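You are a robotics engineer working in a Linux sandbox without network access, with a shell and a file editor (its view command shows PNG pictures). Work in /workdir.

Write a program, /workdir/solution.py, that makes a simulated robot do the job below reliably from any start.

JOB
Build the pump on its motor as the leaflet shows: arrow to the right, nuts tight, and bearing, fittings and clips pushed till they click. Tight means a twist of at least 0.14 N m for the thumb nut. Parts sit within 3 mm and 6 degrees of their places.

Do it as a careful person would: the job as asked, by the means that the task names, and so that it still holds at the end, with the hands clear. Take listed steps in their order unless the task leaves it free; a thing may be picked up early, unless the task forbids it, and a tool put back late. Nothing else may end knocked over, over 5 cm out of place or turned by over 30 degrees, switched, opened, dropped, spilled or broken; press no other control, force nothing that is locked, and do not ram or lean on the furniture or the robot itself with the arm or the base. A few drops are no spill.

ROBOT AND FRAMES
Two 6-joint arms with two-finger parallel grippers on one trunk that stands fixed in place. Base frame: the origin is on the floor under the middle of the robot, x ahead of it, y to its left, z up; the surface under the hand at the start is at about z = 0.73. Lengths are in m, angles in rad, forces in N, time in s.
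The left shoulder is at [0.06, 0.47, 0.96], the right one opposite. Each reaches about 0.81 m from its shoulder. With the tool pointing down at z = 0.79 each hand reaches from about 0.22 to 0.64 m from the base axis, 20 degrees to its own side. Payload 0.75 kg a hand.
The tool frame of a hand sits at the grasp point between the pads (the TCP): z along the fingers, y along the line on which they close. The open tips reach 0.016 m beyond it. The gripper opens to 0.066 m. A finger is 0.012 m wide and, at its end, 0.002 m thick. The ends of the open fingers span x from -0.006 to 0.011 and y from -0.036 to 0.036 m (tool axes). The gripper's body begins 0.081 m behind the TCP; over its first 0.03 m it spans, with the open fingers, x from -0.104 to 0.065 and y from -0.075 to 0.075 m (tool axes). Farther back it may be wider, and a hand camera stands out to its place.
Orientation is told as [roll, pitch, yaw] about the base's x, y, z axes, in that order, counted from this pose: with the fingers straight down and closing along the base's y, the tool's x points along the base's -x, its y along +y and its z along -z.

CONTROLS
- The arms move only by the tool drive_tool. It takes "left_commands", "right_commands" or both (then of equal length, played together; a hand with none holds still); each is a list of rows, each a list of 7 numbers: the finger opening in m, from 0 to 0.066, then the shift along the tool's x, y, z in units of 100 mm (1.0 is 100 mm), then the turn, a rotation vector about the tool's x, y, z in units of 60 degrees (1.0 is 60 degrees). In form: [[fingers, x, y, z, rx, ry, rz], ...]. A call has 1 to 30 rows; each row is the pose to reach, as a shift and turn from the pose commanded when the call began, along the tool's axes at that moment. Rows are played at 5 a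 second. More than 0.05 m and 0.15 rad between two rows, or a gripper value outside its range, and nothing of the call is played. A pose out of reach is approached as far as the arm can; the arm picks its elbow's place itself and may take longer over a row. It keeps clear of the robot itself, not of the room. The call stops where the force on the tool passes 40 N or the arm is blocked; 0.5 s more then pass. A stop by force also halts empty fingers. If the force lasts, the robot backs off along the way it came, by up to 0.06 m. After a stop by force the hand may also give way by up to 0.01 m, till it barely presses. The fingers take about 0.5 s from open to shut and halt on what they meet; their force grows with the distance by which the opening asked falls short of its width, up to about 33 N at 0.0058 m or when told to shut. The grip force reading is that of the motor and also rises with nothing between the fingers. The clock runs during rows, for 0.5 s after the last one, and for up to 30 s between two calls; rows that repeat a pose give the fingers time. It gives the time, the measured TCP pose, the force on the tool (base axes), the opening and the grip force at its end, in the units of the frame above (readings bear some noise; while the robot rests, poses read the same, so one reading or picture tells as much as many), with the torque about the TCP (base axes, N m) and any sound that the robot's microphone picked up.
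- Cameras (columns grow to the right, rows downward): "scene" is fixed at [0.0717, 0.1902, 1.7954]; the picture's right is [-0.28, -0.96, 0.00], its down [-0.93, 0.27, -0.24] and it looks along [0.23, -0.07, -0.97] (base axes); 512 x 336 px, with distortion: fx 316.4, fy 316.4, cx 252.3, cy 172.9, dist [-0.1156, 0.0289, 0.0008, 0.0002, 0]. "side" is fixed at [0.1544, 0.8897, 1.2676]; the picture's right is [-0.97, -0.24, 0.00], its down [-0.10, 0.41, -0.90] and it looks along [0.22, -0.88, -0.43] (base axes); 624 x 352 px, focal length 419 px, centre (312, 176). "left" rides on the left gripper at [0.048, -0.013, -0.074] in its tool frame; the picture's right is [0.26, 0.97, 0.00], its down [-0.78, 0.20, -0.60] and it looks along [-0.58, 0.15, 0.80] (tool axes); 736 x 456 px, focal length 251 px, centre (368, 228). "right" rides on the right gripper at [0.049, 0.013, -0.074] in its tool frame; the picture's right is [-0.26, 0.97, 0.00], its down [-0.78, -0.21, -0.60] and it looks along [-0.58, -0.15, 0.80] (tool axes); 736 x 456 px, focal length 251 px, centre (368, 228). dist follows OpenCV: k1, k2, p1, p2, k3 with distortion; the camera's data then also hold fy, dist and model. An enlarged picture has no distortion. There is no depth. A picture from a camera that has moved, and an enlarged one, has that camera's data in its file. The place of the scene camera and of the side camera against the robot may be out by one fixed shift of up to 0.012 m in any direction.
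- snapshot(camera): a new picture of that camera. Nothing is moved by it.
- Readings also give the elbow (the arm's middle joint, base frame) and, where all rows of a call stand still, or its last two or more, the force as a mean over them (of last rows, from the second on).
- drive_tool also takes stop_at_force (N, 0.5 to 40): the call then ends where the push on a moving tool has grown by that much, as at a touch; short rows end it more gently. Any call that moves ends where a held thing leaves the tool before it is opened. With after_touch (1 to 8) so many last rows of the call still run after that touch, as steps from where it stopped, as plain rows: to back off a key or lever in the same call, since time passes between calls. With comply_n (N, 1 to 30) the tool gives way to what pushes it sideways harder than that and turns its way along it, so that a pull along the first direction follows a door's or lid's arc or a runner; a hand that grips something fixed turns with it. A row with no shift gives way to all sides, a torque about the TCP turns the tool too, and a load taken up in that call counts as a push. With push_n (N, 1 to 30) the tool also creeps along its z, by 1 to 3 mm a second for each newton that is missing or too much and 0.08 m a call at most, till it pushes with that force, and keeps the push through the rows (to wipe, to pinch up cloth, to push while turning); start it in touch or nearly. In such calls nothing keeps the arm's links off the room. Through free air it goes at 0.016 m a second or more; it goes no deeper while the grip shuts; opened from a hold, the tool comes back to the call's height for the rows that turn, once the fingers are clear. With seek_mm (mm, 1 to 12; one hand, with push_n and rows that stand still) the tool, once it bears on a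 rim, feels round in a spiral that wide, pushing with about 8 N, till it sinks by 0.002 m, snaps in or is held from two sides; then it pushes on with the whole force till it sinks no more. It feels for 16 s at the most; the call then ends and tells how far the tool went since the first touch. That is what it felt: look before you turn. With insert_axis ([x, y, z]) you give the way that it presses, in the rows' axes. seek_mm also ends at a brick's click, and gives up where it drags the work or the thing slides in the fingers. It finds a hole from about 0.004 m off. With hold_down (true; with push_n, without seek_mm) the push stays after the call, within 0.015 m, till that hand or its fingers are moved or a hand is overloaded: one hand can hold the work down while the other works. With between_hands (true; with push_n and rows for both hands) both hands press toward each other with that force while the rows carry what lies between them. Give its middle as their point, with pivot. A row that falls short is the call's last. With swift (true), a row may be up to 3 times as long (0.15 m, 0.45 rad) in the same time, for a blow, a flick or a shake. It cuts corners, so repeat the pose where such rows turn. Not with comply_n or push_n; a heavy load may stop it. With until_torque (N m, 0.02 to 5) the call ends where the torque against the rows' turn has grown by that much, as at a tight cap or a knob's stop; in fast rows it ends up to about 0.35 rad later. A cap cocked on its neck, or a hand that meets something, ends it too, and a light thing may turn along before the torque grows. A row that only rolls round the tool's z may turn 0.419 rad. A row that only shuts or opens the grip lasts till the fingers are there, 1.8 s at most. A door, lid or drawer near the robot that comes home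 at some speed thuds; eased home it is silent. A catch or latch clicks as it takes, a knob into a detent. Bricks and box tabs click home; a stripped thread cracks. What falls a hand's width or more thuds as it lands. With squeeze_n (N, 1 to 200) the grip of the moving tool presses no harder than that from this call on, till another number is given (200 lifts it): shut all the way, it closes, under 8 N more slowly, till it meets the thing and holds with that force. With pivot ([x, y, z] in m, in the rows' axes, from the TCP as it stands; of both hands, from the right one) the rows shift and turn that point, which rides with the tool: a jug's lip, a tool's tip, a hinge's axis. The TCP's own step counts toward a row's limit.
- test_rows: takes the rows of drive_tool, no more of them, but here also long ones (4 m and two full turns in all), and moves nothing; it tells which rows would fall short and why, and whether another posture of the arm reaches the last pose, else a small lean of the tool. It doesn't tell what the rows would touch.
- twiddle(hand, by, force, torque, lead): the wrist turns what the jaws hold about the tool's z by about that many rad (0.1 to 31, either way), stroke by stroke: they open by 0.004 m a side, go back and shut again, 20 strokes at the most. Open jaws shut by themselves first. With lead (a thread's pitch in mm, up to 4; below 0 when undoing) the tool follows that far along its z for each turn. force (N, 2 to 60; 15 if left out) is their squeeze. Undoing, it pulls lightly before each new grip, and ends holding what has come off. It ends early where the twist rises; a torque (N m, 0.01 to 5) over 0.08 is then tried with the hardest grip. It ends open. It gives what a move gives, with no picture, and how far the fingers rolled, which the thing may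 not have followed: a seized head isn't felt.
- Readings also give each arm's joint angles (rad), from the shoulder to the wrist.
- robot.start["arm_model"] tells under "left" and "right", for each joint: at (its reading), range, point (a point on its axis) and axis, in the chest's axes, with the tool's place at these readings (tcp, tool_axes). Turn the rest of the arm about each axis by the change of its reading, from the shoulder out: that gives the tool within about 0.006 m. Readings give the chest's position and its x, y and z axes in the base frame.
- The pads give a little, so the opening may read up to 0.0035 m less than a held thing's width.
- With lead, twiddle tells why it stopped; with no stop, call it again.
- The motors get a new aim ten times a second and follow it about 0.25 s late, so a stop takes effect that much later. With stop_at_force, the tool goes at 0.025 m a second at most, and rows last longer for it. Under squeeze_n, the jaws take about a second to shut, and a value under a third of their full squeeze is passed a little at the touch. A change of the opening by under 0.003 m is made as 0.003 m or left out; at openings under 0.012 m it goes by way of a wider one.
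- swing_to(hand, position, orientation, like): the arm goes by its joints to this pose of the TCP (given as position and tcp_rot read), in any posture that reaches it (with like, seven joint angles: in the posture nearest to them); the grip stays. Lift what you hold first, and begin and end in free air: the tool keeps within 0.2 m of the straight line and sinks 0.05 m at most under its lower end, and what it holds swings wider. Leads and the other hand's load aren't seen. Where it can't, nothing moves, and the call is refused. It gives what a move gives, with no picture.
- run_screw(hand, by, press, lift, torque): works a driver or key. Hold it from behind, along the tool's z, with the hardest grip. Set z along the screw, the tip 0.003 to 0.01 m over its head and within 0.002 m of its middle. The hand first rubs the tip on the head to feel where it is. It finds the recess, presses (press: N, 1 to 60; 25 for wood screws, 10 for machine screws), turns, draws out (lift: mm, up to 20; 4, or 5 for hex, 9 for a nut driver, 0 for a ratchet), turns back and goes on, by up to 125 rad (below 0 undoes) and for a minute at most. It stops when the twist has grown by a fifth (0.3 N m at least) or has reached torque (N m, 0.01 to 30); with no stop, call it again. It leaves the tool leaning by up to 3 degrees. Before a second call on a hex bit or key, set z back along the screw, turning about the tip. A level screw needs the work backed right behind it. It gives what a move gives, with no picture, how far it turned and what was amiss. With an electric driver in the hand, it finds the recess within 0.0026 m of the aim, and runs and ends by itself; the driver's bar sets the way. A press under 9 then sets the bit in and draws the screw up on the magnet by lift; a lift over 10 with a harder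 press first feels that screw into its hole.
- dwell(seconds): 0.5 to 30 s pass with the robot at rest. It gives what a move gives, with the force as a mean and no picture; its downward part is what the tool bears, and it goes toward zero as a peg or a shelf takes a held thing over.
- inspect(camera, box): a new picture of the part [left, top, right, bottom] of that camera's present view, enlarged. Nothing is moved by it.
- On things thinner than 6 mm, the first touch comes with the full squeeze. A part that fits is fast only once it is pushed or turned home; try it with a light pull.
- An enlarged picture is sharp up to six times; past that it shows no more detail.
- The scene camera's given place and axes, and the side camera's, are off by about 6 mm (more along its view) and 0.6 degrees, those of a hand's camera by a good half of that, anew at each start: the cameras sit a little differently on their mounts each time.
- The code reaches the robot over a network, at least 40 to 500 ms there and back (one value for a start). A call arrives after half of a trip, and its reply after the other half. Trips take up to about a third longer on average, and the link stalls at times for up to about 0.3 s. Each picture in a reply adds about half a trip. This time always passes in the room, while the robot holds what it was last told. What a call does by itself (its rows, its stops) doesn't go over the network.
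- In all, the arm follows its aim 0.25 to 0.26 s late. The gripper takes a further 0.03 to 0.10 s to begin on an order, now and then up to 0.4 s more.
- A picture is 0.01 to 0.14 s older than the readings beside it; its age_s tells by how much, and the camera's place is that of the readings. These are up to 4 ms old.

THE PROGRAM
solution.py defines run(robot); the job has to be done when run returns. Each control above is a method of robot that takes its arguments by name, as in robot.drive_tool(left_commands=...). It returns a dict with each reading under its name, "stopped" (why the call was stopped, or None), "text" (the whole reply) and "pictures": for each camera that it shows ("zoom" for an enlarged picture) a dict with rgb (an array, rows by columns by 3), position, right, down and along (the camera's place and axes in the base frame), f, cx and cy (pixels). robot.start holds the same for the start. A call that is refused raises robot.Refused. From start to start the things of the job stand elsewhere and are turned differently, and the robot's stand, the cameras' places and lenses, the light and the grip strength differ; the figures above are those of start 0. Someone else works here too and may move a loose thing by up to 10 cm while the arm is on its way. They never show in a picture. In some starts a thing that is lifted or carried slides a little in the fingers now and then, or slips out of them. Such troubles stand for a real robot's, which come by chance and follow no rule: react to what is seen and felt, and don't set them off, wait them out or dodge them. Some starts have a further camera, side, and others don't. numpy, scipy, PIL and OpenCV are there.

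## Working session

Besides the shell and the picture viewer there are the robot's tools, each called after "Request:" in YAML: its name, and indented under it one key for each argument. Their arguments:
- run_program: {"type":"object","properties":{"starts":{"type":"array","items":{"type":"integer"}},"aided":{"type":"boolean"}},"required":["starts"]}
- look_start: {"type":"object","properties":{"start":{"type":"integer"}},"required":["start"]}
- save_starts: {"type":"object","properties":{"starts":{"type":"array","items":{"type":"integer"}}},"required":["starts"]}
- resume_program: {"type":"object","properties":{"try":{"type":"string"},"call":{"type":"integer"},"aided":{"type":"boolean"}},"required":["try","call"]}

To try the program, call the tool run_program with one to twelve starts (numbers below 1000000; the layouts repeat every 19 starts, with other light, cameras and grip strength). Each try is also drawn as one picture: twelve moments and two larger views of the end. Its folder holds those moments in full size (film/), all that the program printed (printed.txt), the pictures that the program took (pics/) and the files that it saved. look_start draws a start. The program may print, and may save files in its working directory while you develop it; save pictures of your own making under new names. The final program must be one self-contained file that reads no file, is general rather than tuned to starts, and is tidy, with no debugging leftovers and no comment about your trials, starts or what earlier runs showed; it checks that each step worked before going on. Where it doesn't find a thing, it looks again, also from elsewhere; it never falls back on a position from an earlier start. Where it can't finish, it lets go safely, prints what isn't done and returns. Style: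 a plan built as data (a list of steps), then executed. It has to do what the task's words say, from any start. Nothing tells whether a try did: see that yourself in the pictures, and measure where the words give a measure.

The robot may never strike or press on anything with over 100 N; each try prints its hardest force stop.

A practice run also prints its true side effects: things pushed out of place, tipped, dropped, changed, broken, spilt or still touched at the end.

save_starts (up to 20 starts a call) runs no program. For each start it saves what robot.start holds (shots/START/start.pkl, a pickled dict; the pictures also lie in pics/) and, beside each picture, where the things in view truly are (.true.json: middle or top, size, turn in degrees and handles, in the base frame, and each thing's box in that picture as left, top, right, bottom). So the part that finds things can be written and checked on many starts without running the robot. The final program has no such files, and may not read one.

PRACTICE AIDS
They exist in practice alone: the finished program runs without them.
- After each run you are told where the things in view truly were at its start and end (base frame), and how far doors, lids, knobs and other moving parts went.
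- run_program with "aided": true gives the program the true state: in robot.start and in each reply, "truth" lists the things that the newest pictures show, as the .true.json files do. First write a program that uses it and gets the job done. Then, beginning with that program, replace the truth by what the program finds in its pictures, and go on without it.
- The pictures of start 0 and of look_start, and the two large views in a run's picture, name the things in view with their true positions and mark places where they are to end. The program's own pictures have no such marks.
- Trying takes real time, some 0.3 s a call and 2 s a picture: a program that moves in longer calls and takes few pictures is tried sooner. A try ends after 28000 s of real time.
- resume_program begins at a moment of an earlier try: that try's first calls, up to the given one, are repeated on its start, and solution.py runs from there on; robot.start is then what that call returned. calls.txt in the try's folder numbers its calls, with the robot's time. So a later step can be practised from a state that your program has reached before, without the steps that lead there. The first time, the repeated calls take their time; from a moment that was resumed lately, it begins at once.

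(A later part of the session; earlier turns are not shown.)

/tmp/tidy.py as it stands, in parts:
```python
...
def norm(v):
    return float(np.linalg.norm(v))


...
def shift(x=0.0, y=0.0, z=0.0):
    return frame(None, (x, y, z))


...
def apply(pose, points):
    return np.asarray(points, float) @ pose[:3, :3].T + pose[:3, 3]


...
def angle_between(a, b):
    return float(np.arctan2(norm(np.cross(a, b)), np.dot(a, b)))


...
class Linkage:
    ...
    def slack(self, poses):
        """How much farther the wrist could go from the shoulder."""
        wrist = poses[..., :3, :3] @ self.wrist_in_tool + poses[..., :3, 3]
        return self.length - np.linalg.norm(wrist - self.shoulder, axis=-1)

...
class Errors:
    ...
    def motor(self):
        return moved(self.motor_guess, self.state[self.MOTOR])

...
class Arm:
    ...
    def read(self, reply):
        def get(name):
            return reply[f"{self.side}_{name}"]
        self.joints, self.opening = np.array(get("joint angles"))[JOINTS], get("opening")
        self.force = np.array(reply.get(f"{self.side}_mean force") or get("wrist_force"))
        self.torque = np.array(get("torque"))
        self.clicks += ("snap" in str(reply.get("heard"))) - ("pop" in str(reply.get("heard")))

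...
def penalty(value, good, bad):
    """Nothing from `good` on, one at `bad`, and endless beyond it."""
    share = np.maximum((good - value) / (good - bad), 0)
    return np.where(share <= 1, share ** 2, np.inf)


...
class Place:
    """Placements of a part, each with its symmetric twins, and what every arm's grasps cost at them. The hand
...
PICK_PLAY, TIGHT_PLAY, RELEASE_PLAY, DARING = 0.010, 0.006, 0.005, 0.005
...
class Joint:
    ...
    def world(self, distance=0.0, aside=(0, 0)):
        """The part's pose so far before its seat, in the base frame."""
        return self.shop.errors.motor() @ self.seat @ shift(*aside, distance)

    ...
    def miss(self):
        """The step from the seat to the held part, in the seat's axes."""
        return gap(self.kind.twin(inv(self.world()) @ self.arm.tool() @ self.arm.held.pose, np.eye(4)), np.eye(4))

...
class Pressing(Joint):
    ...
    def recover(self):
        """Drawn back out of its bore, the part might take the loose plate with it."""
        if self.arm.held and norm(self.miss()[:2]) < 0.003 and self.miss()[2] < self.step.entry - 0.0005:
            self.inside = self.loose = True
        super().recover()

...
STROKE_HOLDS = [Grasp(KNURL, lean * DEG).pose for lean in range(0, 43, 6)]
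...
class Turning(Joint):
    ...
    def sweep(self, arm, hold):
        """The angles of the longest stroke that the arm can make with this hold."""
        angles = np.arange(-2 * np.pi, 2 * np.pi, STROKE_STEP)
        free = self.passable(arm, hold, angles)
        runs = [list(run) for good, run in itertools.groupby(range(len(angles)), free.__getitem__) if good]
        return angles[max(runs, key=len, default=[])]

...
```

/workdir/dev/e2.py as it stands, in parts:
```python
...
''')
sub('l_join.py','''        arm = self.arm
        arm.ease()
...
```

```bash
cd /workdir && cat src/b_geom.py src/c_shape.py src/d_view.py
```

```text
# ---------------------------------------------------------------- frames


def unit(v):
    v = np.asarray(v, float)
    return v / np.maximum(np.linalg.norm(v, axis=-1, keepdims=True), 1e-12)


def norm(v):
    return float(np.linalg.norm(v))


def wrap(angle):
    return (angle + np.pi) % (2 * np.pi) - np.pi


def rot(vector):
    return cv2.Rodrigues(np.asarray(vector, float))[0]


def rotvec(matrix):
    return Rotation.from_matrix(matrix[:3, :3]).as_rotvec()


def frame(rotation=None, origin=(0, 0, 0)):
    pose = np.eye(4)
    if rotation is not None:
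        pose[:3, :3] = rotation[:3, :3]
    pose[:3, 3] = origin
    return pose


def shift(x=0.0, y=0.0, z=0.0):
    return frame(None, (x, y, z))


def turn(vector):
    return frame(rot(vector))


def inv(pose):
    return frame(pose[:3, :3].T, -pose[:3, :3].T @ pose[:3, 3])


def apply(pose, points):
    return np.asarray(points, float) @ pose[:3, :3].T + pose[:3, 3]


def moved(pose, step):
    """The pose shifted by step[:3] and turned about its origin by step[3:], in the outer axes."""
    step = np.concatenate([step, np.zeros(6 - len(step))])
    return frame(rot(step[3:]) @ pose[:3, :3], pose[:3, 3] + step[:3])


def gap(pose, start):
    """The step that moves start to pose."""
    return np.concatenate([pose[:3, 3] - start[:3, 3], rotvec(pose[:3, :3] @ start[:3, :3].T)])


def blend(start, end, share):
    return moved(start, share * gap(end, start))


def align(a, b):
    """The smallest turn that takes direction a to direction b."""
    axis = np.cross(a, b)
    if norm(axis) < 1e-9 and np.dot(a, b) < 0:
        return rot(np.pi * unit(np.cross(a, X if abs(a[0]) < 0.9 * norm(a) else Y)))
    return rot(unit(axis) * np.arctan2(norm(axis), np.dot(a, b)))


def angle_between(a, b):
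    return float(np.arctan2(norm(np.cross(a, b)), np.dot(a, b)))


def heading(v):
    return float(np.arctan2(v[1], v[0]))


def cross_matrix(v):
    return np.array([[0, -v[2], v[1]], [v[2], 0, -v[0]], [-v[1], v[0], 0]])


def spread(shifts, turns, axes=None, lever=None):
    """Covariance of a step, from deviations along the given axes; the turns act through a lever."""
    sigma = np.concatenate([np.broadcast_to(shifts, 3), np.broadcast_to(turns, 3)])
    root = np.diag(sigma)
    if axes is not None:
        root = np.kron(np.eye(2), axes[:3, :3]) @ root
    if lever is not None:
        root[:3] -= cross_matrix(lever) @ root[3:]
    return root @ root.T
# ---------------------------------------------------------------- edge models


def circle(radius, count, centre=(0, 0), phase=0.0):
    angle = phase + np.arange(count) * 2 * np.pi / count
    return np.column_stack([np.cos(angle), np.sin(angle)]) * radius + centre


def corners(half):
    return [(half, half), (-half, half), (-half, -half), (half, -half)]


class Shape:
    """Sharp edges, round outlines and convex solids of a thing. Built in mm, kept in m."""

    def __init__(self):
        self.points, self.tangents = np.zeros((0, 3)), np.zeros((0, 3))
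        self.cones, self.balls, self.solids, self.hulls = [], [], [], []

    def edge(self, points, tangents):
        self.points = np.vstack([self.points, np.asarray(points) * MM])
        self.tangents = np.vstack([self.tangents, unit(tangents)])
        return self

    def line(self, a, b):
        a, b = np.asarray(a, float), np.asarray(b, float)
        count = max(2, int(norm(b - a) / 0.9 + 0.37))
        share = (np.arange(count)[:, None] + 1) / (count + 1)
        return self.edge(a + share * (b - a), np.tile(b - a, (count, 1)))

    def loop(self, polygon, z):
        for a, b in zip(polygon, [*polygon[1:], polygon[0]]):
            self.line((*a, z), (*b, z))
        return self

    def ring(self, radius, z, centre=(0, 0), keep=None):
        rim = circle(1.0, max(16, 4 * int(radius * 1.8 + 0.37)), phase=0.05)
        rim = rim if keep is None else rim[keep(rim)]
        return self.edge(np.column_stack([rim * radius + centre, np.full(len(rim), z)]),
                         np.column_stack([-rim[:, 1], rim[:, 0], np.zeros(len(rim))]))

    def solid(self, points):
        points = np.asarray(points, float) * MM
        planes = ConvexHull(points).equations
        self.solids.append(planes[np.unique(planes.round(5), axis=0, return_index=True)[1]])
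        self.hulls.append(points)
        return self

    def block(self, polygon, low, high):
        return self.solid([(*p, z) for p in polygon for z in (low, high)])

    def prism(self, polygon, low, high):
        for p in polygon:
            self.line((*p, low), (*p, high))
        return self.loop(polygon, low).loop(polygon, high).block(polygon, low, high)

    def flank(self, r0, z0, r1, z1, centre=(0, 0)):
        self.cones.append((shift(*np.multiply((*centre, z0), MM)), r0 * MM, r1 * MM, (z1 - z0) * MM))
        return self

    def drum(self, r0, z0, r1, z1, centre=(0, 0), rims=(True, True)):
        ends = ((r0, z0), (r1, z1))
        for (r, z), drawn in zip(ends, rims):
            if drawn:
                self.ring(r, z, centre)
        sides = 12 if r0 < 3 else 24
        self.solid([(*p, z) for r, z in ends for p in circle(r, sides, centre)])
        return self.flank(r0, z0, r1, z1, centre)

    def ball(self, radius, centre):
        self.balls.append((np.multiply(centre, MM), radius * MM))
        return self

    def slab(self, half, radius, low, high, rims=(True, True)):
        """A square plate with round corners."""
        inner = half - radius
        for z in itertools.compress((low, high), rims):
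            for s in (-half, half):
                self.line((-inner, s, z), (inner, s, z)).line((s, -inner, z), (s, inner, z))
            for c in corners(inner):
                self.ring(radius, z, c, lambda rim: np.all(rim * c > 0, axis=1))
        for c in corners(inner):
            self.flank(radius, low, radius, high, c)
        return self.block([p for c in corners(inner) for p in circle(radius, 12, c)], low, high)

    def add(self, other, pose=np.eye(4), edges=True):
        if edges:
            self.points = np.vstack([self.points, apply(pose, other.points)])
            self.tangents = np.vstack([self.tangents, other.tangents @ pose[:3, :3].T])
            self.cones += [(pose @ cone[0], *cone[1:]) for cone in other.cones]
            self.balls += [(apply(pose, centre), radius) for centre, radius in other.balls]
        self.solids += [planes @ inv(pose) for planes in other.solids]
        self.hulls += [apply(pose, hull) for hull in other.hulls]
        return self

    def narrowed(self, share):
        """The shape squeezed along its x to that share of its width, without its round outlines."""
        shape, scale = Shape(), np.array([share, 1, 1])
        for hull in self.hulls:
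            shape.solid(hull * scale / MM)
        return shape.edge(self.points * scale / MM, self.tangents * scale)

    def outline(self, eye):
        """Points and tangents of the edges and of the round outlines as they lie for this eye."""
        points, tangents = [self.points], [self.tangents]
        for pose, r0, r1, length in self.cones:
            local = apply(inv(pose), eye)
            cosine = (r0 - (r0 - r1) / length * local[2]) / max(norm(local[:2]), 1e-9)
            count = max(1, int(length / 0.9 / MM + 0.37))
            share = (np.arange(count)[:, None] + 0.5) / count
            for side in (-1, 1):
                angle = heading(local) + side * np.arccos(np.clip(cosine, -1, 1))
                out = np.array([np.cos(angle), np.sin(angle), 0]) * (abs(cosine) < 0.95)
                along = (r1 - r0) * out + length * Z
                points.append(apply(pose, r0 * out + share * along))
                tangents.append(np.tile(pose[:3, :3] @ unit(along), (count, 1)))
        for centre, radius in self.balls:
            axes, rim = align(Z, eye - centre)[:, :2], circle(1.0, 20)
            points.append(centre + radius * rim @ axes.T)
            tangents.append(rim[:, ::-1] * (-1, 1) @ axes.T)
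        return np.vstack(points), np.vstack(tangents)

    def hides(self, points, eye, grown):
        """Which of the points lie behind or in a solid that is grown by so much."""
        hidden = np.zeros(len(points), bool)
        rays = eye - points
        for planes, hull in zip(self.solids, self.hulls):
            centre = hull.mean(axis=0)
            size = np.linalg.norm(hull - centre, axis=1).max() + 2 * abs(grown)
            near = np.flatnonzero(~hidden & (np.linalg.norm(np.cross(centre - points, unit(rays)), axis=1) < size))
            rate = rays[near] @ planes[:, :3].T + 1e-12
            meet = (grown - planes[:, 3] - points[near] @ planes[:, :3].T) / rate
            enter = np.where(rate < 0, meet, 0).max(axis=1, initial=0)
            leave = np.where(rate > 0, meet, 1).min(axis=1, initial=1)
            hidden[near] = enter < leave
        return hidden

    def clearance(self, points):
        """About how far the nearest of the points is from the solids."""
        return min(float((p[:, :3] @ points.T + p[:, 3:]).max(axis=0).min(initial=1)) for p in self.solids)

    def vertices(self):
        return np.vstack(self.hulls)

    def cloud(self, spacing):
        """Points spread over the solids' faces, corners first."""
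        points = list(self.hulls)
        for hull in self.hulls:
            for triangle in hull[ConvexHull(hull).simplices]:
                count = int(np.ptp(triangle, axis=0).max() / spacing * 1.5) + 1
                a, b = np.triu_indices(count + 1)
                points.append(np.column_stack([a, b - a, count - b]) @ triangle / count)
        points = np.vstack(points)
        return points[np.unique(np.floor(points / spacing) @ (1, 2 ** 12, 2 ** 24), return_index=True)[1]]
# ---------------------------------------------------------------- pictures and model fitting

BINS = 12


class View:
    """A picture without distortion, and its camera's pose in some frame."""

    def __init__(self, picture, pose=None):
        self.rgb = np.asarray(picture["rgb"])
        self.f, self.centre = picture["f"], np.array([picture["cx"], picture["cy"]]) - 0.5
        self.size = np.array(self.rgb.shape[1::-1])
        axes = np.array([picture["right"], picture["down"], picture["along"]]).T
        self.pose = frame(Rotation.from_matrix(axes).as_matrix(), picture["position"]) if pose is None else pose
        self.cache = {}

    def placed(self, pose):
        view = object.__new__(View)
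        view.__dict__.update(self.__dict__, pose=pose)
        return view

    def project(self, points):
        local = apply(inv(self.pose), points)
        depth = np.maximum(local[..., 2:], 1e-4)
        return self.centre + self.f * local[..., :2] / depth, depth[..., 0]

    def rays(self, pixels):
        flat = (np.asarray(pixels, float) - self.centre) / self.f
        return np.concatenate([flat, np.ones_like(flat[..., :1])], axis=-1) @ self.pose[:3, :3].T

    def on_plane(self, pixels, z):
        rays = self.rays(pixels)
        return self.pose[:3, 3] + rays * (z - self.pose[2, 3]) / np.minimum(rays[..., 2:], -1e-6)

    def holds(self, pixels, border=3):
        return np.all((pixels > border) & (pixels < self.size - 1 - border), axis=-1)

    def smooth(self):
        if "smooth" not in self.cache:
            self.cache["smooth"] = cv2.GaussianBlur(self.rgb.astype(np.float32), (0, 0), 1.0)
        return self.cache["smooth"]

    def colours(self, points):
        return sample(self.smooth(), self.project(points)[0][None])[0]

    def slopes(self):
        """The picture's slopes along columns and rows, in units of its grain."""
        if "slopes" not in self.cache:
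            mix = np.array([[1, 1, 1], [1.5, -1.5, 0], [0.75, 0.75, -1.5]], np.float32)
            image = np.sqrt(self.smooth() + 12) @ mix.T
            pair = [cv2.Sobel(image, cv2.CV_32F, *order, ksize=3) for order in ((1, 0), (0, 1))]
            grain = np.quantile(np.sqrt((pair[0] ** 2 + pair[1] ** 2).sum(axis=2))[::3, ::3], 0.4)
            self.cache["slopes"] = [slope / max(float(grain), 0.4) for slope in pair]
        return self.cache["slopes"]

    def responses(self, cell):
        """For each direction a coarse map of how clearly an edge runs across it nearby."""
        if cell not in self.cache:
            gx, gy = self.slopes()
            xx, yy, xy = (cv2.blur((a * b).sum(axis=2), (3, 3)) for a, b in ((gx, gx), (gy, gy), (gx, gy)))
            strength = np.sqrt(np.hypot(xx - yy, 2 * xy))
            clear = (strength ** 2 / (strength ** 2 + 16)).astype(np.float32)
            direction = 0.5 * np.arctan2(2 * xy, xx - yy)
            maps = []
            for k in range(BINS):
                facing = np.clip((np.cos(2 * (direction - k * np.pi / BINS)) - 0.7) / 0.25, 0, 1)
                near = cv2.dilate((clear * facing).astype(np.float32), np.ones((cell | 1, cell | 1)))
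                near = cv2.GaussianBlur(near, (0, 0), 0.45 * cell)
                maps.append(near[cell // 2::cell, cell // 2::cell])
            maps = np.array(maps)
            self.cache[cell] = maps - 0.5 * cv2.blur(maps.mean(axis=0), (5, 5))
        return self.cache[cell]


def sample(image, pixels):
    return cv2.remap(image, pixels.astype(np.float32), None, cv2.INTER_LINEAR, borderMode=cv2.BORDER_REPLICATE)


class Trace:
    """The model's edge points that a view should show, and the picture's edges beside them."""

    def __init__(self, shape, pose, view, blockers=None, spacing=5, border=4):
        eye = view.pose[:3, 3]
        own_eye = apply(inv(pose), eye)
        points, tangents = shape.outline(own_eye)
        pixels, depth = view.project(apply(pose, points))
        along = view.project(apply(pose, points + 1e-4 * tangents))[0] - pixels
        length = np.linalg.norm(along, axis=1) * depth / view.f / 1e-4
        index = np.flatnonzero(view.holds(pixels, border) & (depth > 0.01) & (length > 0.15))
        index = index[~shape.hides(points[index], own_eye, -0.06 * MM)]
        if blockers is not None:
            index = index[~blockers.hides(apply(pose, points[index]), eye, 0.8 * MM)]
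        cells = np.floor(pixels[index] / spacing) @ (1, 4096)
        index = index[np.sort(np.unique(cells, return_index=True)[1])]
        self.view, self.index, self.points = view, index, points[index]
        self.pixels, self.normals = pixels[index], unit(along[index])[:, ::-1] * (1, -1)
        self.offsets = self.strengths = np.zeros((0, 1))

    def search(self, reach):
        if not len(self.points):
            return self
        steps = np.arange(-reach - 1, reach + 2)
        nx, ny = self.normals.T[:, :, None, None]
        line = self.pixels[:, None] + steps[:, None] * self.normals[:, None]
        beside = self.normals[:, None, ::-1] * (1, -1)
        gx, gy = (sum(sample(g, line + k * beside) for k in (-2, 0, 2)) / 3 for g in self.view.slopes())
        across = np.linalg.norm(gx * nx + gy * ny, axis=2)
        askew = np.linalg.norm(gx * ny - gy * nx, axis=2)
        before, here, after = across[:, :-2], across[:, 1:-1], across[:, 2:]
        peak = (here >= before) & (here > after) & (here > 1.7) & (askew[:, 1:-1] < 0.5 * here + 0.4)
        strength = np.where(peak & self.view.holds(line[:, 1:-1], 1), here, 0)
        fine = steps[1:-1] + 0.5 * (before - after) / np.minimum(before - 2 * here + after, -1e-6)
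        best = np.argsort(-strength, axis=1)[:, :4]
        self.strengths = np.take_along_axis(strength, best, axis=1)
        self.offsets = np.take_along_axis(fine, best, axis=1)
        return self

    def misses(self, pose, scale):
        """For each point the distance in pixels to its likeliest edge, and that edge's weight."""
        pixels = self.view.project(apply(pose, self.points))[0]
        miss = self.offsets - ((pixels - self.pixels) * self.normals).sum(axis=1, keepdims=True)
        clear = self.strengths ** 2 / (self.strengths ** 2 + 9)
        rank = self.strengths / (self.strengths.max(axis=1, keepdims=True) + 1e-9)
        weight = clear * rank ** 0.3 * np.exp(-0.5 * np.minimum(miss / scale, 30) ** 2)
        best = np.arange(len(miss)), weight.argmax(axis=1)
        return miss[best], weight[best]

    def jacobian(self, pose):
        view, points = self.view, apply(pose, self.points)
        local = apply(inv(view.pose), points)
        slope = np.column_stack([self.normals, -(self.normals * local[:, :2]).sum(axis=1) / local[:, 2]])
        slope = view.f / local[:, 2:] * slope @ view.pose[:3, :3].T
        return np.hstack([slope, np.cross(points - pose[:3, 3], slope)])


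class Fit:
    """A model's pose, drawn onto the pictures' edges from a guess and held by a prior."""

    def __init__(self, shape, views, guess, prior, cov, blockers=None, reaches=(10, 5, 3)):
        self.pose, hold = guess, np.linalg.inv(cov)
        for reach in reaches:
            self.traces = [Trace(shape, self.pose, v, blockers).search(reach) for v in views]
            traces = [t for t in self.traces if len(t.points)]
            for scale in np.geomspace(0.6 * reach, max(0.25 * reach, 1.0), 5):
                info, pull = hold.copy(), hold @ gap(prior, self.pose)
                for trace in traces:
                    miss, weight = trace.misses(self.pose, scale)
                    rows = trace.jacobian(self.pose)
                    weighted = rows.T * weight / (2.0 * scale) ** 2
                    info += weighted @ rows
                    pull += weighted @ miss
                self.pose = moved(self.pose, np.linalg.solve(info, pull))
        weights = np.concatenate([t.misses(self.pose, 1.5)[1] for t in traces] + [np.zeros(0)])
        off = gap(self.pose, prior)
        self.cov, self.count = np.linalg.inv(info), len(weights)
        self.support = float(weights.sum() / (len(weights) + 8))
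        self.surprise = float(np.sqrt(off @ hold @ off))
        self.merit = self.support - 0.004 * self.surprise ** 2


def slides(shape, pose, view, reach, blockers=None, cell=4, count=3):
    """The best places for the model when it slides across the picture, as (score, pose)."""
    trace = Trace(shape, pose, view, blockers, spacing=2 * cell, border=-reach // 2)
    if len(trace.points) < 6:
        return []
    span = int(reach / cell) + 1
    pad = 2 * span + 2
    maps = np.pad(view.responses(cell), ((0, 0), (pad, pad), (pad, pad)), constant_values=0.1)
    bins = np.round(np.arctan2(*trace.normals.T[::-1]) * BINS / np.pi).astype(int) % BINS
    cells = np.round((trace.pixels - cell // 2) / cell).astype(int) + pad - span
    score = sum(maps[k, v:v + 2 * span + 1, u:u + 2 * span + 1] for k, (u, v) in zip(bins, cells))
    score = (score / (len(bins) + 4)).astype(np.float32)
    peaks = np.argwhere(score >= cv2.dilate(score, np.ones((5, 5))))
    middle, depth = view.project(apply(pose, trace.points.mean(axis=0)))
    found = []
    for v, u in sorted(peaks, key=lambda p: -score[tuple(p)])[:count]:
        slide = view.rays(middle + (np.array([u, v]) - span) * cell) - view.rays(middle)
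        found.append((float(score[v, u]), moved(pose, slide * depth)))
    return found


def locate(shape, views, guesses, cov, reach, blockers=None, tries=4, prior=None, cell=4, reaches=(16, 10, 5, 3)):
    """The best fit of the model within about `reach` metres of one of the guesses."""
    view, starts = views[0], []
    for guess in guesses:
        pixels = int(min(reach * view.f / view.project(guess[:3, 3])[1], 300)) + 4
        starts += [(*found, guess) for found in slides(shape, guess, view, pixels, blockers, cell)]
    starts.sort(key=lambda start: -start[0])
    starts = [s for s in starts[:tries] if s[0] > 0.7 * starts[0][0]] or [(0, guesses[0], guesses[0])]
    fits = [Fit(shape, views, pose, guess if prior is None else prior, cov, blockers, reaches)
            for _, pose, guess in starts]
    return max(fits, key=lambda fit: fit.merit)
```

```bash
cd /workdir && PYTHONPATH=. python3 - <<'E'
from dev.ed import *
sub('l_join.py','norm(self.miss()[:2]) < 0.003 and self.miss()[2] < self.step.entry - 0.0005','norm(self.miss()[:2]) < 0.006 and self.miss()[2] < self.step.entry - 0.0005')
E
python3 dev/final.py /tmp/tidy.py; awk 'length>120{print FNR": "$0}' /tmp/tidy.py; cat > dev/unused.py <<'E'
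import ast,re,sys,collections
s=open(sys.argv[1]).read(); t=ast.parse(s)
loads=collections.Counter()
for n in ast.walk(t):
    if isinstance(n,ast.Name) and isinstance(n.ctx,ast.Load): loads[n.id]+=1
    if isinstance(n,ast.Attribute) and isinstance(n.ctx,ast.Load): loads[n.attr]+=1
for n in ast.walk(t):
    if isinstance(n,(ast.FunctionDef,ast.ClassDef)) and not loads[n.name] and not n.name.startswith('__'): print('def',n.name,n.lineno)
    if isinstance(n,ast.Name) and isinstance(n.ctx,ast.Store) and not loads[n.id] and n.id!='_': print('var',n.id,n.lineno)
    if isinstance(n,ast.Attribute) and isinstance(n.ctx,ast.Store) and not loads[n.attr]: print('attr',n.attr,n.lineno)
for f in ast.walk(t):
    if isinstance(f,ast.FunctionDef):
        L={n.id for n in ast.walk(f) if isinstance(n,ast.Name) and isinstance(n.ctx,ast.Load)}
        for n in ast.walk(f):
            if isinstance(n,ast.Name) and isinstance(n.ctx,ast.Store) and n.id not in L and n.id!='_': print('local',f.name,n.id,n.lineno)
        for a in f.args.args:
            if a.arg not in L and a.arg!='self': print('arg',f.name,a.arg)
E
python3 dev/unused.py /tmp/tidy.py
```

```text
2511 lines; longest 125
1507:         deck = max([0.09, *(apply(p.pose, p.kind.vertices)[:, 2].max() for p in eyes.built.values() if p.kind.is_plate)])
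1555:             + penalty(angles[..., 4], 0.6, 0.25) + np.nan_to_num(0.2 * angles[..., 3] ** 2 + 0.02 * angles[..., 5] ** 2))
2219:         choice = Place(shop.bench, shop.arms, self.kind, [motor() @ self.eyes.built[self.step.name].pose @ shift(*aside)],
2455:         self.arm, hold, angles = max(((arm, hold, self.sweep(arm, hold)) for arm in self.shop.arms for hold in STROKE_HOLDS),
def wrap 49
def angle_between 108
local scan count 1453
```

```bash
cd /workdir && ls src dev | head -100 && awk 'length>120 {print FILENAME": "FNR": "$0}' src/*.py; grep -n "def wrap\|def angle_between\|angle_between\|wrap(" -r src dev/*.py | head -20; grep -n "count" src/i_bench.py
```

```text
dev:
__pycache__
base0.py
build.sh
cal0.pkl
cal3.pkl
cart.pkl
clicks.py
e1.py
e2.py
e3.py
e4.py
ed.py
env.py
final.py
final_057.py
final_066.py
finger.pkl
hook.py
last_dev.py
m.png
m2.png
mont.py
motors.pkl
o.sh
o1.txt
o2.txt
show.sh
side.pkl
src_051
src_057
src_079
src_085
sum.sh
t1.py
t10.py
t100.py
t101.py
t102.py
t103.py
t11.py
t12.py
t13.py
t14.py
t15.py
t16.py
t17.py
t18.py
t19.py
t2.py
t20.py
t21.py
t22.py
t23.py
t24.py
t25.py
t26.py
t26b.py
t26c.py
t27.py
t28.py
t3.py
t30.py
t31.py
t32.py
t33.py
t34.py
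t35.py
t36.py
t37.py
t38.py
t39.py
t4.py
t40.py
t41.py
t42.py
t43.py
t44.py
t45.py
t46.py
t47.py
t48.py
t49.py
t5.py
t50.py
t51.py
t52.py
t53.py
t54.py
t55.py
t56.py
t57.py
t58.py
t59.py
t6.py
t60.py
t61.py
t62.py
t63.py
t64.py
src/i_bench.py: 237:         deck = max([0.09, *(apply(p.pose, p.kind.vertices)[:, 2].max() for p in eyes.built.values() if p.kind.is_plate)])
src/j_route.py: 21:             + penalty(angles[..., 4], 0.6, 0.25) + np.nan_to_num(0.2 * angles[..., 3] ** 2 + 0.02 * angles[..., 5] ** 2))
src/l_join.py: 186:         choice = Place(shop.bench, shop.arms, self.kind, [motor() @ self.eyes.built[self.step.name].pose @ shift(*aside)],
src/m_screw.py: 107:         self.arm, hold, angles = max(((arm, hold, self.sweep(arm, hold)) for arm in self.shop.arms for hold in STROKE_HOLDS),
src/b_geom.py:13:def wrap(angle):
src/b_geom.py:72:def angle_between(a, b):
dev/final_057.py:49:def wrap(angle):
dev/final_057.py:108:def angle_between(a, b):
dev/final_066.py:49:def wrap(angle):
dev/final_066.py:108:def angle_between(a, b):
dev/hook.py:56:        tilt=angle_between(x.pose[:3,2],Z)/DEG
dev/last_dev.py:49:def wrap(angle):
dev/last_dev.py:108:def angle_between(a, b):
dev/last_dev.py:2428:        tilt=angle_between(x.pose[:3,2],Z)/DEG
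dev/t42.py:3:for t in w.bench.things: print(t.kind.name,t.middle()*1000,round(heading(t.pose[:3,0])/DEG),round(angle_between(t.pose[:3,2],Z)/DEG))
dev/t55.py:3:for t in w.bench.things: print(t.kind.name,t.middle()*1000,round(angle_between(t.pose[:3,2],Z)/DEG))
180:        count, labels, stats, _ = cv2.connectedComponentsWithStats(marked)
218:            fit.kind, fit.merit = kind, odds * fit.merit * min(1, 0.25 + fit.count / max(len(whole.points), 1))
252:        whole = fit.count > 0.5 * len(Trace(kind.shape, fit.pose, view).points)
```

```bash
cd /workdir && cat dev/final.py; cat dev/ed.py; wc -l src/*.py
```

```text
"""Builds the self-contained solution.py from src, without the development calls."""
import ast,glob,re,sys
DEV={'log','note','keep_scan','trace_move','setback','bends'}
text='\n\n'.join(open(f).read().rstrip('\n')+'\n' for f in sorted(glob.glob('/workdir/src/*.py')))
lines=text.split('\n'); drop=set()
for node in ast.walk(ast.parse(text)):
    if isinstance(node,ast.Expr) and isinstance(node.value,ast.Call) and getattr(node.value.func,'id',None) in DEV:
        drop|=set(range(node.lineno-1,node.end_lineno))
out='\n'.join(l for i,l in enumerate(lines) if i not in drop)
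ast.parse(out); assert not re.search(r'\bKK\b|\btr\(',out)
open(sys.argv[1] if len(sys.argv)>1 else '/workdir/solution.py','w').write(out); print(len(out.split('\n')),'lines; longest',max(map(len,out.split('\n'))))
def sub(f,a,b):
    f='/workdir/src/'+f if '/' not in f else f
    s=open(f).read(); assert s.count(a)==1,(f,a,s.count(a)); open(f,'w').write(s.replace(a,b))
def between(f,a,b,new):
    f='/workdir/src/'+f if '/' not in f else f
    s=open(f).read(); i=s.index(a); j=s.index(b,i+1) if b else len(s); open(f,'w').write(s[:i]+new+s[j:])
    34 src/a_head.py
    92 src/b_geom.py
   154 src/c_shape.py
   192 src/d_view.py
   128 src/e_models.py
    64 src/f_kin.py
   165 src/f_parts.py
   282 src/g_arm.py
   154 src/h_sight.py
   263 src/i_bench.py
   249 src/j_route.py
   255 src/k_work.py
   318 src/l_join.py
   122 src/m_screw.py
    40 src/n_plan.py
  2512 total
```

```bash
cd /workdir && cat src/a_head.py src/b_geom.py; sed -n 230,242p src/i_bench.py; sed -n 12,24p src/j_route.py; sed -n 180,192p src/l_join.py; sed -n 100,112p src/m_screw.py; sed -n 1,20p dev/hook.py
```

```text
"""Builds the quad pump on its motor.

The arms' readings are too rough for the fits of the job, so every grasp and every joint is
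steered by sight: edge models of the parts are fitted to the hand cameras' pictures.
"""
import contextlib
import itertools

import cv2
import numpy as np
from scipy.spatial import ConvexHull, cKDTree
from scipy.spatial.transform import Rotation

MM = 0.001
DEG = np.pi / 180
X, Y, Z = np.eye(3)
HANDS = ("left", "right")
TABLE = 0.73
MOTOR_FOOT = TABLE + 0.002


class Setback(Exception):
    """Something didn't go as meant; the step may be tried again."""

    weight = 1


class Impasse(Setback):
    """A setback that trying again will hardly mend."""

    weight = 3


TROUBLES = (Setback, ValueError, ArithmeticError, LookupError, RuntimeError, cv2.error)
# ---------------------------------------------------------------- frames


def unit(v):
    v = np.asarray(v, float)
    return v / np.maximum(np.linalg.norm(v, axis=-1, keepdims=True), 1e-12)


def norm(v):
    return float(np.linalg.norm(v))


def wrap(angle):
    return (angle + np.pi) % (2 * np.pi) - np.pi


def rot(vector):
    return cv2.Rodrigues(np.asarray(vector, float))[0]


def rotvec(matrix):
    return Rotation.from_matrix(matrix[:3, :3]).as_rotvec()


def frame(rotation=None, origin=(0, 0, 0)):
    pose = np.eye(4)
    if rotation is not None:
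        pose[:3, :3] = rotation[:3, :3]
    pose[:3, 3] = origin
    return pose


def shift(x=0.0, y=0.0, z=0.0):
    return frame(None, (x, y, z))


def turn(vector):
    return frame(rot(vector))


def inv(pose):
    return frame(pose[:3, :3].T, -pose[:3, :3].T @ pose[:3, 3])


def apply(pose, points):
    return np.asarray(points, float) @ pose[:3, :3].T + pose[:3, 3]


def moved(pose, step):
    """The pose shifted by step[:3] and turned about its origin by step[3:], in the outer axes."""
    step = np.concatenate([step, np.zeros(6 - len(step))])
    return frame(rot(step[3:]) @ pose[:3, :3], pose[:3, 3] + step[:3])


def gap(pose, start):
    """The step that moves start to pose."""
    return np.concatenate([pose[:3, 3] - start[:3, 3], rotvec(pose[:3, :3] @ start[:3, :3].T)])


def blend(start, end, share):
    return moved(start, share * gap(end, start))


def align(a, b):
    """The smallest turn that takes direction a to direction b."""
    axis = np.cross(a, b)
    if norm(axis) < 1e-9 and np.dot(a, b) < 0:
        return rot(np.pi * unit(np.cross(a, X if abs(a[0]) < 0.9 * norm(a) else Y)))
    return rot(unit(axis) * np.arctan2(norm(axis), np.dot(a, b)))


def angle_between(a, b):
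    return float(np.arctan2(norm(np.cross(a, b)), np.dot(a, b)))


def heading(v):
    return float(np.arctan2(v[1], v[0]))


def cross_matrix(v):
    return np.array([[0, -v[2], v[1]], [v[2], 0, -v[0]], [-v[1], v[0], 0]])


def spread(shifts, turns, axes=None, lever=None):
    """Covariance of a step, from deviations along the given axes; the turns act through a lever."""
    sigma = np.concatenate([np.broadcast_to(shifts, 3), np.broadcast_to(turns, 3)])
    root = np.diag(sigma)
    if axes is not None:
        root = np.kron(np.eye(2), axes[:3, :3]) @ root
    if lever is not None:
        root[:3] -= cross_matrix(lever) @ root[3:]
    return root @ root.T
                thing, other.sure = other, True
        self.enter(thing)
        return True

    def search_pump(self, arm, kind):
        """Lists a part of this kind that has come to lie on the pump or hangs on its studs, if there is one."""
        eyes = self.eyes
        deck = max([0.09, *(apply(p.pose, p.kind.vertices)[:, 2].max() for p in eyes.built.values() if p.kind.is_plate)])
        poses = [shift(z=deck) @ yaw @ rest for rest in kind.rests for yaw in kind.yaws(rest)]
        if kind.is_plate:
            poses = [shift(z=STUD_TOP - 0.004) @ yaw for yaw in kind.yaws(kind.rests[0])]
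            poses += [shift(z=z) @ turn(tilt) @ yaw for z in np.arange(deck, STUD_TOP, 0.012)
                      for tilt in tilts(12 * DEG)[:5] for yaw in spins(4)[:4 // kind.folds]]
    share = np.maximum((good - value) / (good - bad), 0)
    return np.where(share <= 1, share ** 2, np.inf)


def discomfort(arm, tools):
    """How ill each tool pose suits the arm; endless where it can't take it."""
    angles, (low, high) = arm.posture_for(tools), arm.limits()
    room = (np.minimum(angles - low, high - angles) / END_ROOM).min(axis=-1)
    return (2 * penalty(arm.linkage.slack(tools), 0.04, 0.005) + penalty(room, 4.5, 1.2)
            + penalty(angles[..., 4], 0.6, 0.25) + np.nan_to_num(0.2 * angles[..., 3] ** 2 + 0.02 * angles[..., 5] ** 2))


def cheapest(costs):
        self.shop.search_pump(self.kind)
        raise Setback(f"the {name} isn't seen in its place")

    def push(self, forces, done=lambda: False, aside=(0, 0)):
        """Pushes the part on with the fingertips, harder and harder."""
        shop, motor = self.shop, self.shop.errors.motor
        choice = Place(shop.bench, shop.arms, self.kind, [motor() @ self.eyes.built[self.step.name].pose @ shift(*aside)],
                       0.02 * self.world()[:3, 2], PICK_PLAY, grasps=self.kind.pushes).choice()
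        if choice is None:
            raise Setback(f"no hand can push the {self.step.name}")
        arm, grasp, pose = choice[0], choice[1], inv(motor()) @ choice[2]
        self.arm = arm
        log("   PUSH", arm.side, grasp.lean / DEG, grasp.width)
            raise Setback(f"the hand was stopped beside the {self.step.name}")
        return twists

    def finish(self):
        """Turns the nut till two strokes out of three have read the twist that is asked for."""
        if self.turns < TURNS:
            self.check()
        self.arm, hold, angles = max(((arm, hold, self.sweep(arm, hold)) for arm in self.shop.arms for hold in STROKE_HOLDS),
                                     key=lambda way: len(way[2]) * abs(way[1][2, 2]))
        log("   STROKES", self.arm.side, np.arccos(-hold[2, 2]) / DEG, len(angles))
        if len(angles) < 5:
            raise Setback(f"no hand can turn the {self.step.name}")
        self.arm.grip(STROKE_OPENING)
import os,pickle,time,sys,json
sys.path.insert(0,'/workdir/dev')
np.set_printoptions(precision=2,suppress=True,linewidth=200)
KK=np.array([1000]*3+[57.3]*3)
_out=open('out.txt','w'); _t0=time.time(); _calls=[0]
def log(*a):
    print(f'[{_calls[0]} {time.time()-_t0:.0f}s]',*a,file=_out); _out.flush()
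def draw(view,items,gamma=0.7,blockers=None):
    im=(255*(view.rgb[:,:,::-1]/255.)**gamma).astype(np.uint8).copy()
    for shape,pose in items:
        t=Trace(shape,pose,view,blockers).search(3)
        if not len(t.points): continue
        m,w=t.misses(pose,1.5)
        for p,ww in zip(t.pixels,w): cv2.circle(im,(int(p[0]*16),int(p[1]*16)),18,(0,255,0) if ww>0.3 else (255,0,255),-1,cv2.LINE_AA,4)
    return im
_n=[0]
def drawfit(fit,name):
    os.makedirs('fits',exist_ok=True); t=fit.traces[0]; im=(255*(t.view.rgb[:,:,::-1]/255.)**.7).astype(np.uint8).copy()
    if len(t.points):
        w=t.misses(fit.pose,1.5)[1]
```

```bash
cd /workdir && PYTHONPATH=. python3 - <<'EOF'
from dev.ed import *
sub('b_geom.py','''def wrap(angle):
    return (angle + np.pi) % (2 * np.pi) - np.pi


''','')
sub('b_geom.py','''def angle_between(a, b):
    return float(np.arctan2(norm(np.cross(a, b)), np.dot(a, b)))


''','')
sub('/workdir/dev/hook.py','def log(*a):','''def angle_between(a, b):
    return float(np.arctan2(norm(np.cross(a, b)), np.dot(a, b)))
def wrap(angle):
    return (angle + np.pi) % (2 * np.pi) - np.pi
def log(*a):''')
sub('i_bench.py','count, labels, stats, _ = cv2','_, labels, stats, _ = cv2')
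sub('i_bench.py','''        deck = max([0.09, *(apply(p.pose, p.kind.vertices)[:, 2].max() for p in eyes.built.values() if p.kind.is_plate)])
''','''        plates = [part for part in eyes.built.values() if part.kind.is_plate]
        deck = max([0.09, *(apply(part.pose, part.kind.vertices)[:, 2].max() for part in plates)])
''')
sub('j_route.py','''    return (2 * penalty(arm.linkage.slack(tools), 0.04, 0.005) + penalty(room, 4.5, 1.2)
            + penalty(angles[..., 4], 0.6, 0.25) + np.nan_to_num(0.2 * angles[..., 3] ** 2 + 0.02 * angles[..., 5] ** 2))
''','''    twisted = np.nan_to_num(0.2 * angles[..., 3] ** 2 + 0.02 * angles[..., 5] ** 2)
    return (2 * penalty(arm.linkage.slack(tools), 0.04, 0.005) + penalty(room, 4.5, 1.2)
            + penalty(angles[..., 4], 0.6, 0.25) + twisted)
''')
sub('l_join.py','''        choice = Place(shop.bench, shop.arms, self.kind, [motor() @ self.eyes.built[self.step.name].pose @ shift(*aside)],
                       0.02 * self.world()[:3, 2], PICK_PLAY, grasps=self.kind.pushes).choice()
''','''        spot = motor() @ self.eyes.built[self.step.name].pose @ shift(*aside)
        choice = Place(shop.bench, shop.arms, self.kind, [spot], 0.02 * self.world()[:3, 2], PICK_PLAY,
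                       grasps=self.kind.pushes).choice()
''')
sub('m_screw.py','''        self.arm, hold, angles = max(((arm, hold, self.sweep(arm, hold)) for arm in self.shop.arms for hold in STROKE_HOLDS),
                                     key=lambda way: len(way[2]) * abs(way[1][2, 2]))
''','''        ways = [(arm, hold, self.sweep(arm, hold)) for arm in self.shop.arms for hold in STROKE_HOLDS]
        self.arm, hold, angles = max(ways, key=lambda way: len(way[2]) * abs(way[1][2, 2]))
''')
EOF
python3 dev/final.py /tmp/tidy.py; python3 dev/unused.py /tmp/tidy.py; sed -n 176,190p src/i_bench.py
```

```text
2506 lines; longest 120
        around = glance.view.pose[:3, 3] if around is None else around
        tints, odd, _ = glance.at(GRID)
        marked = self.unexplained(arm, glance, np.linalg.norm(GRID[..., :2] - around[:2], axis=2) < radius + 0.1)
        keep_scan(glance, marked)
        _, labels, stats, _ = cv2.connectedComponentsWithStats(marked)

        def explain(cells):
            place = GRID[cells].mean(axis=0)
            covered = any(norm((t.middle() - place)[:2]) < 0.6 * t.kind.radius for t in self.things
                          if t.sure and t.kind is not HOLDER)
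            if covered or norm((place - around)[:2]) > radius:
                return True
            tint = np.average(tints[cells][:, 1:], axis=0, weights=np.minimum(odd[cells], 3) ** 2)
            return self.identify(arm, glance.view, place, ConvexHull(GRID[cells][:, :2]).volume, tint)
        for k in np.argsort(-stats[:, 4]):
```

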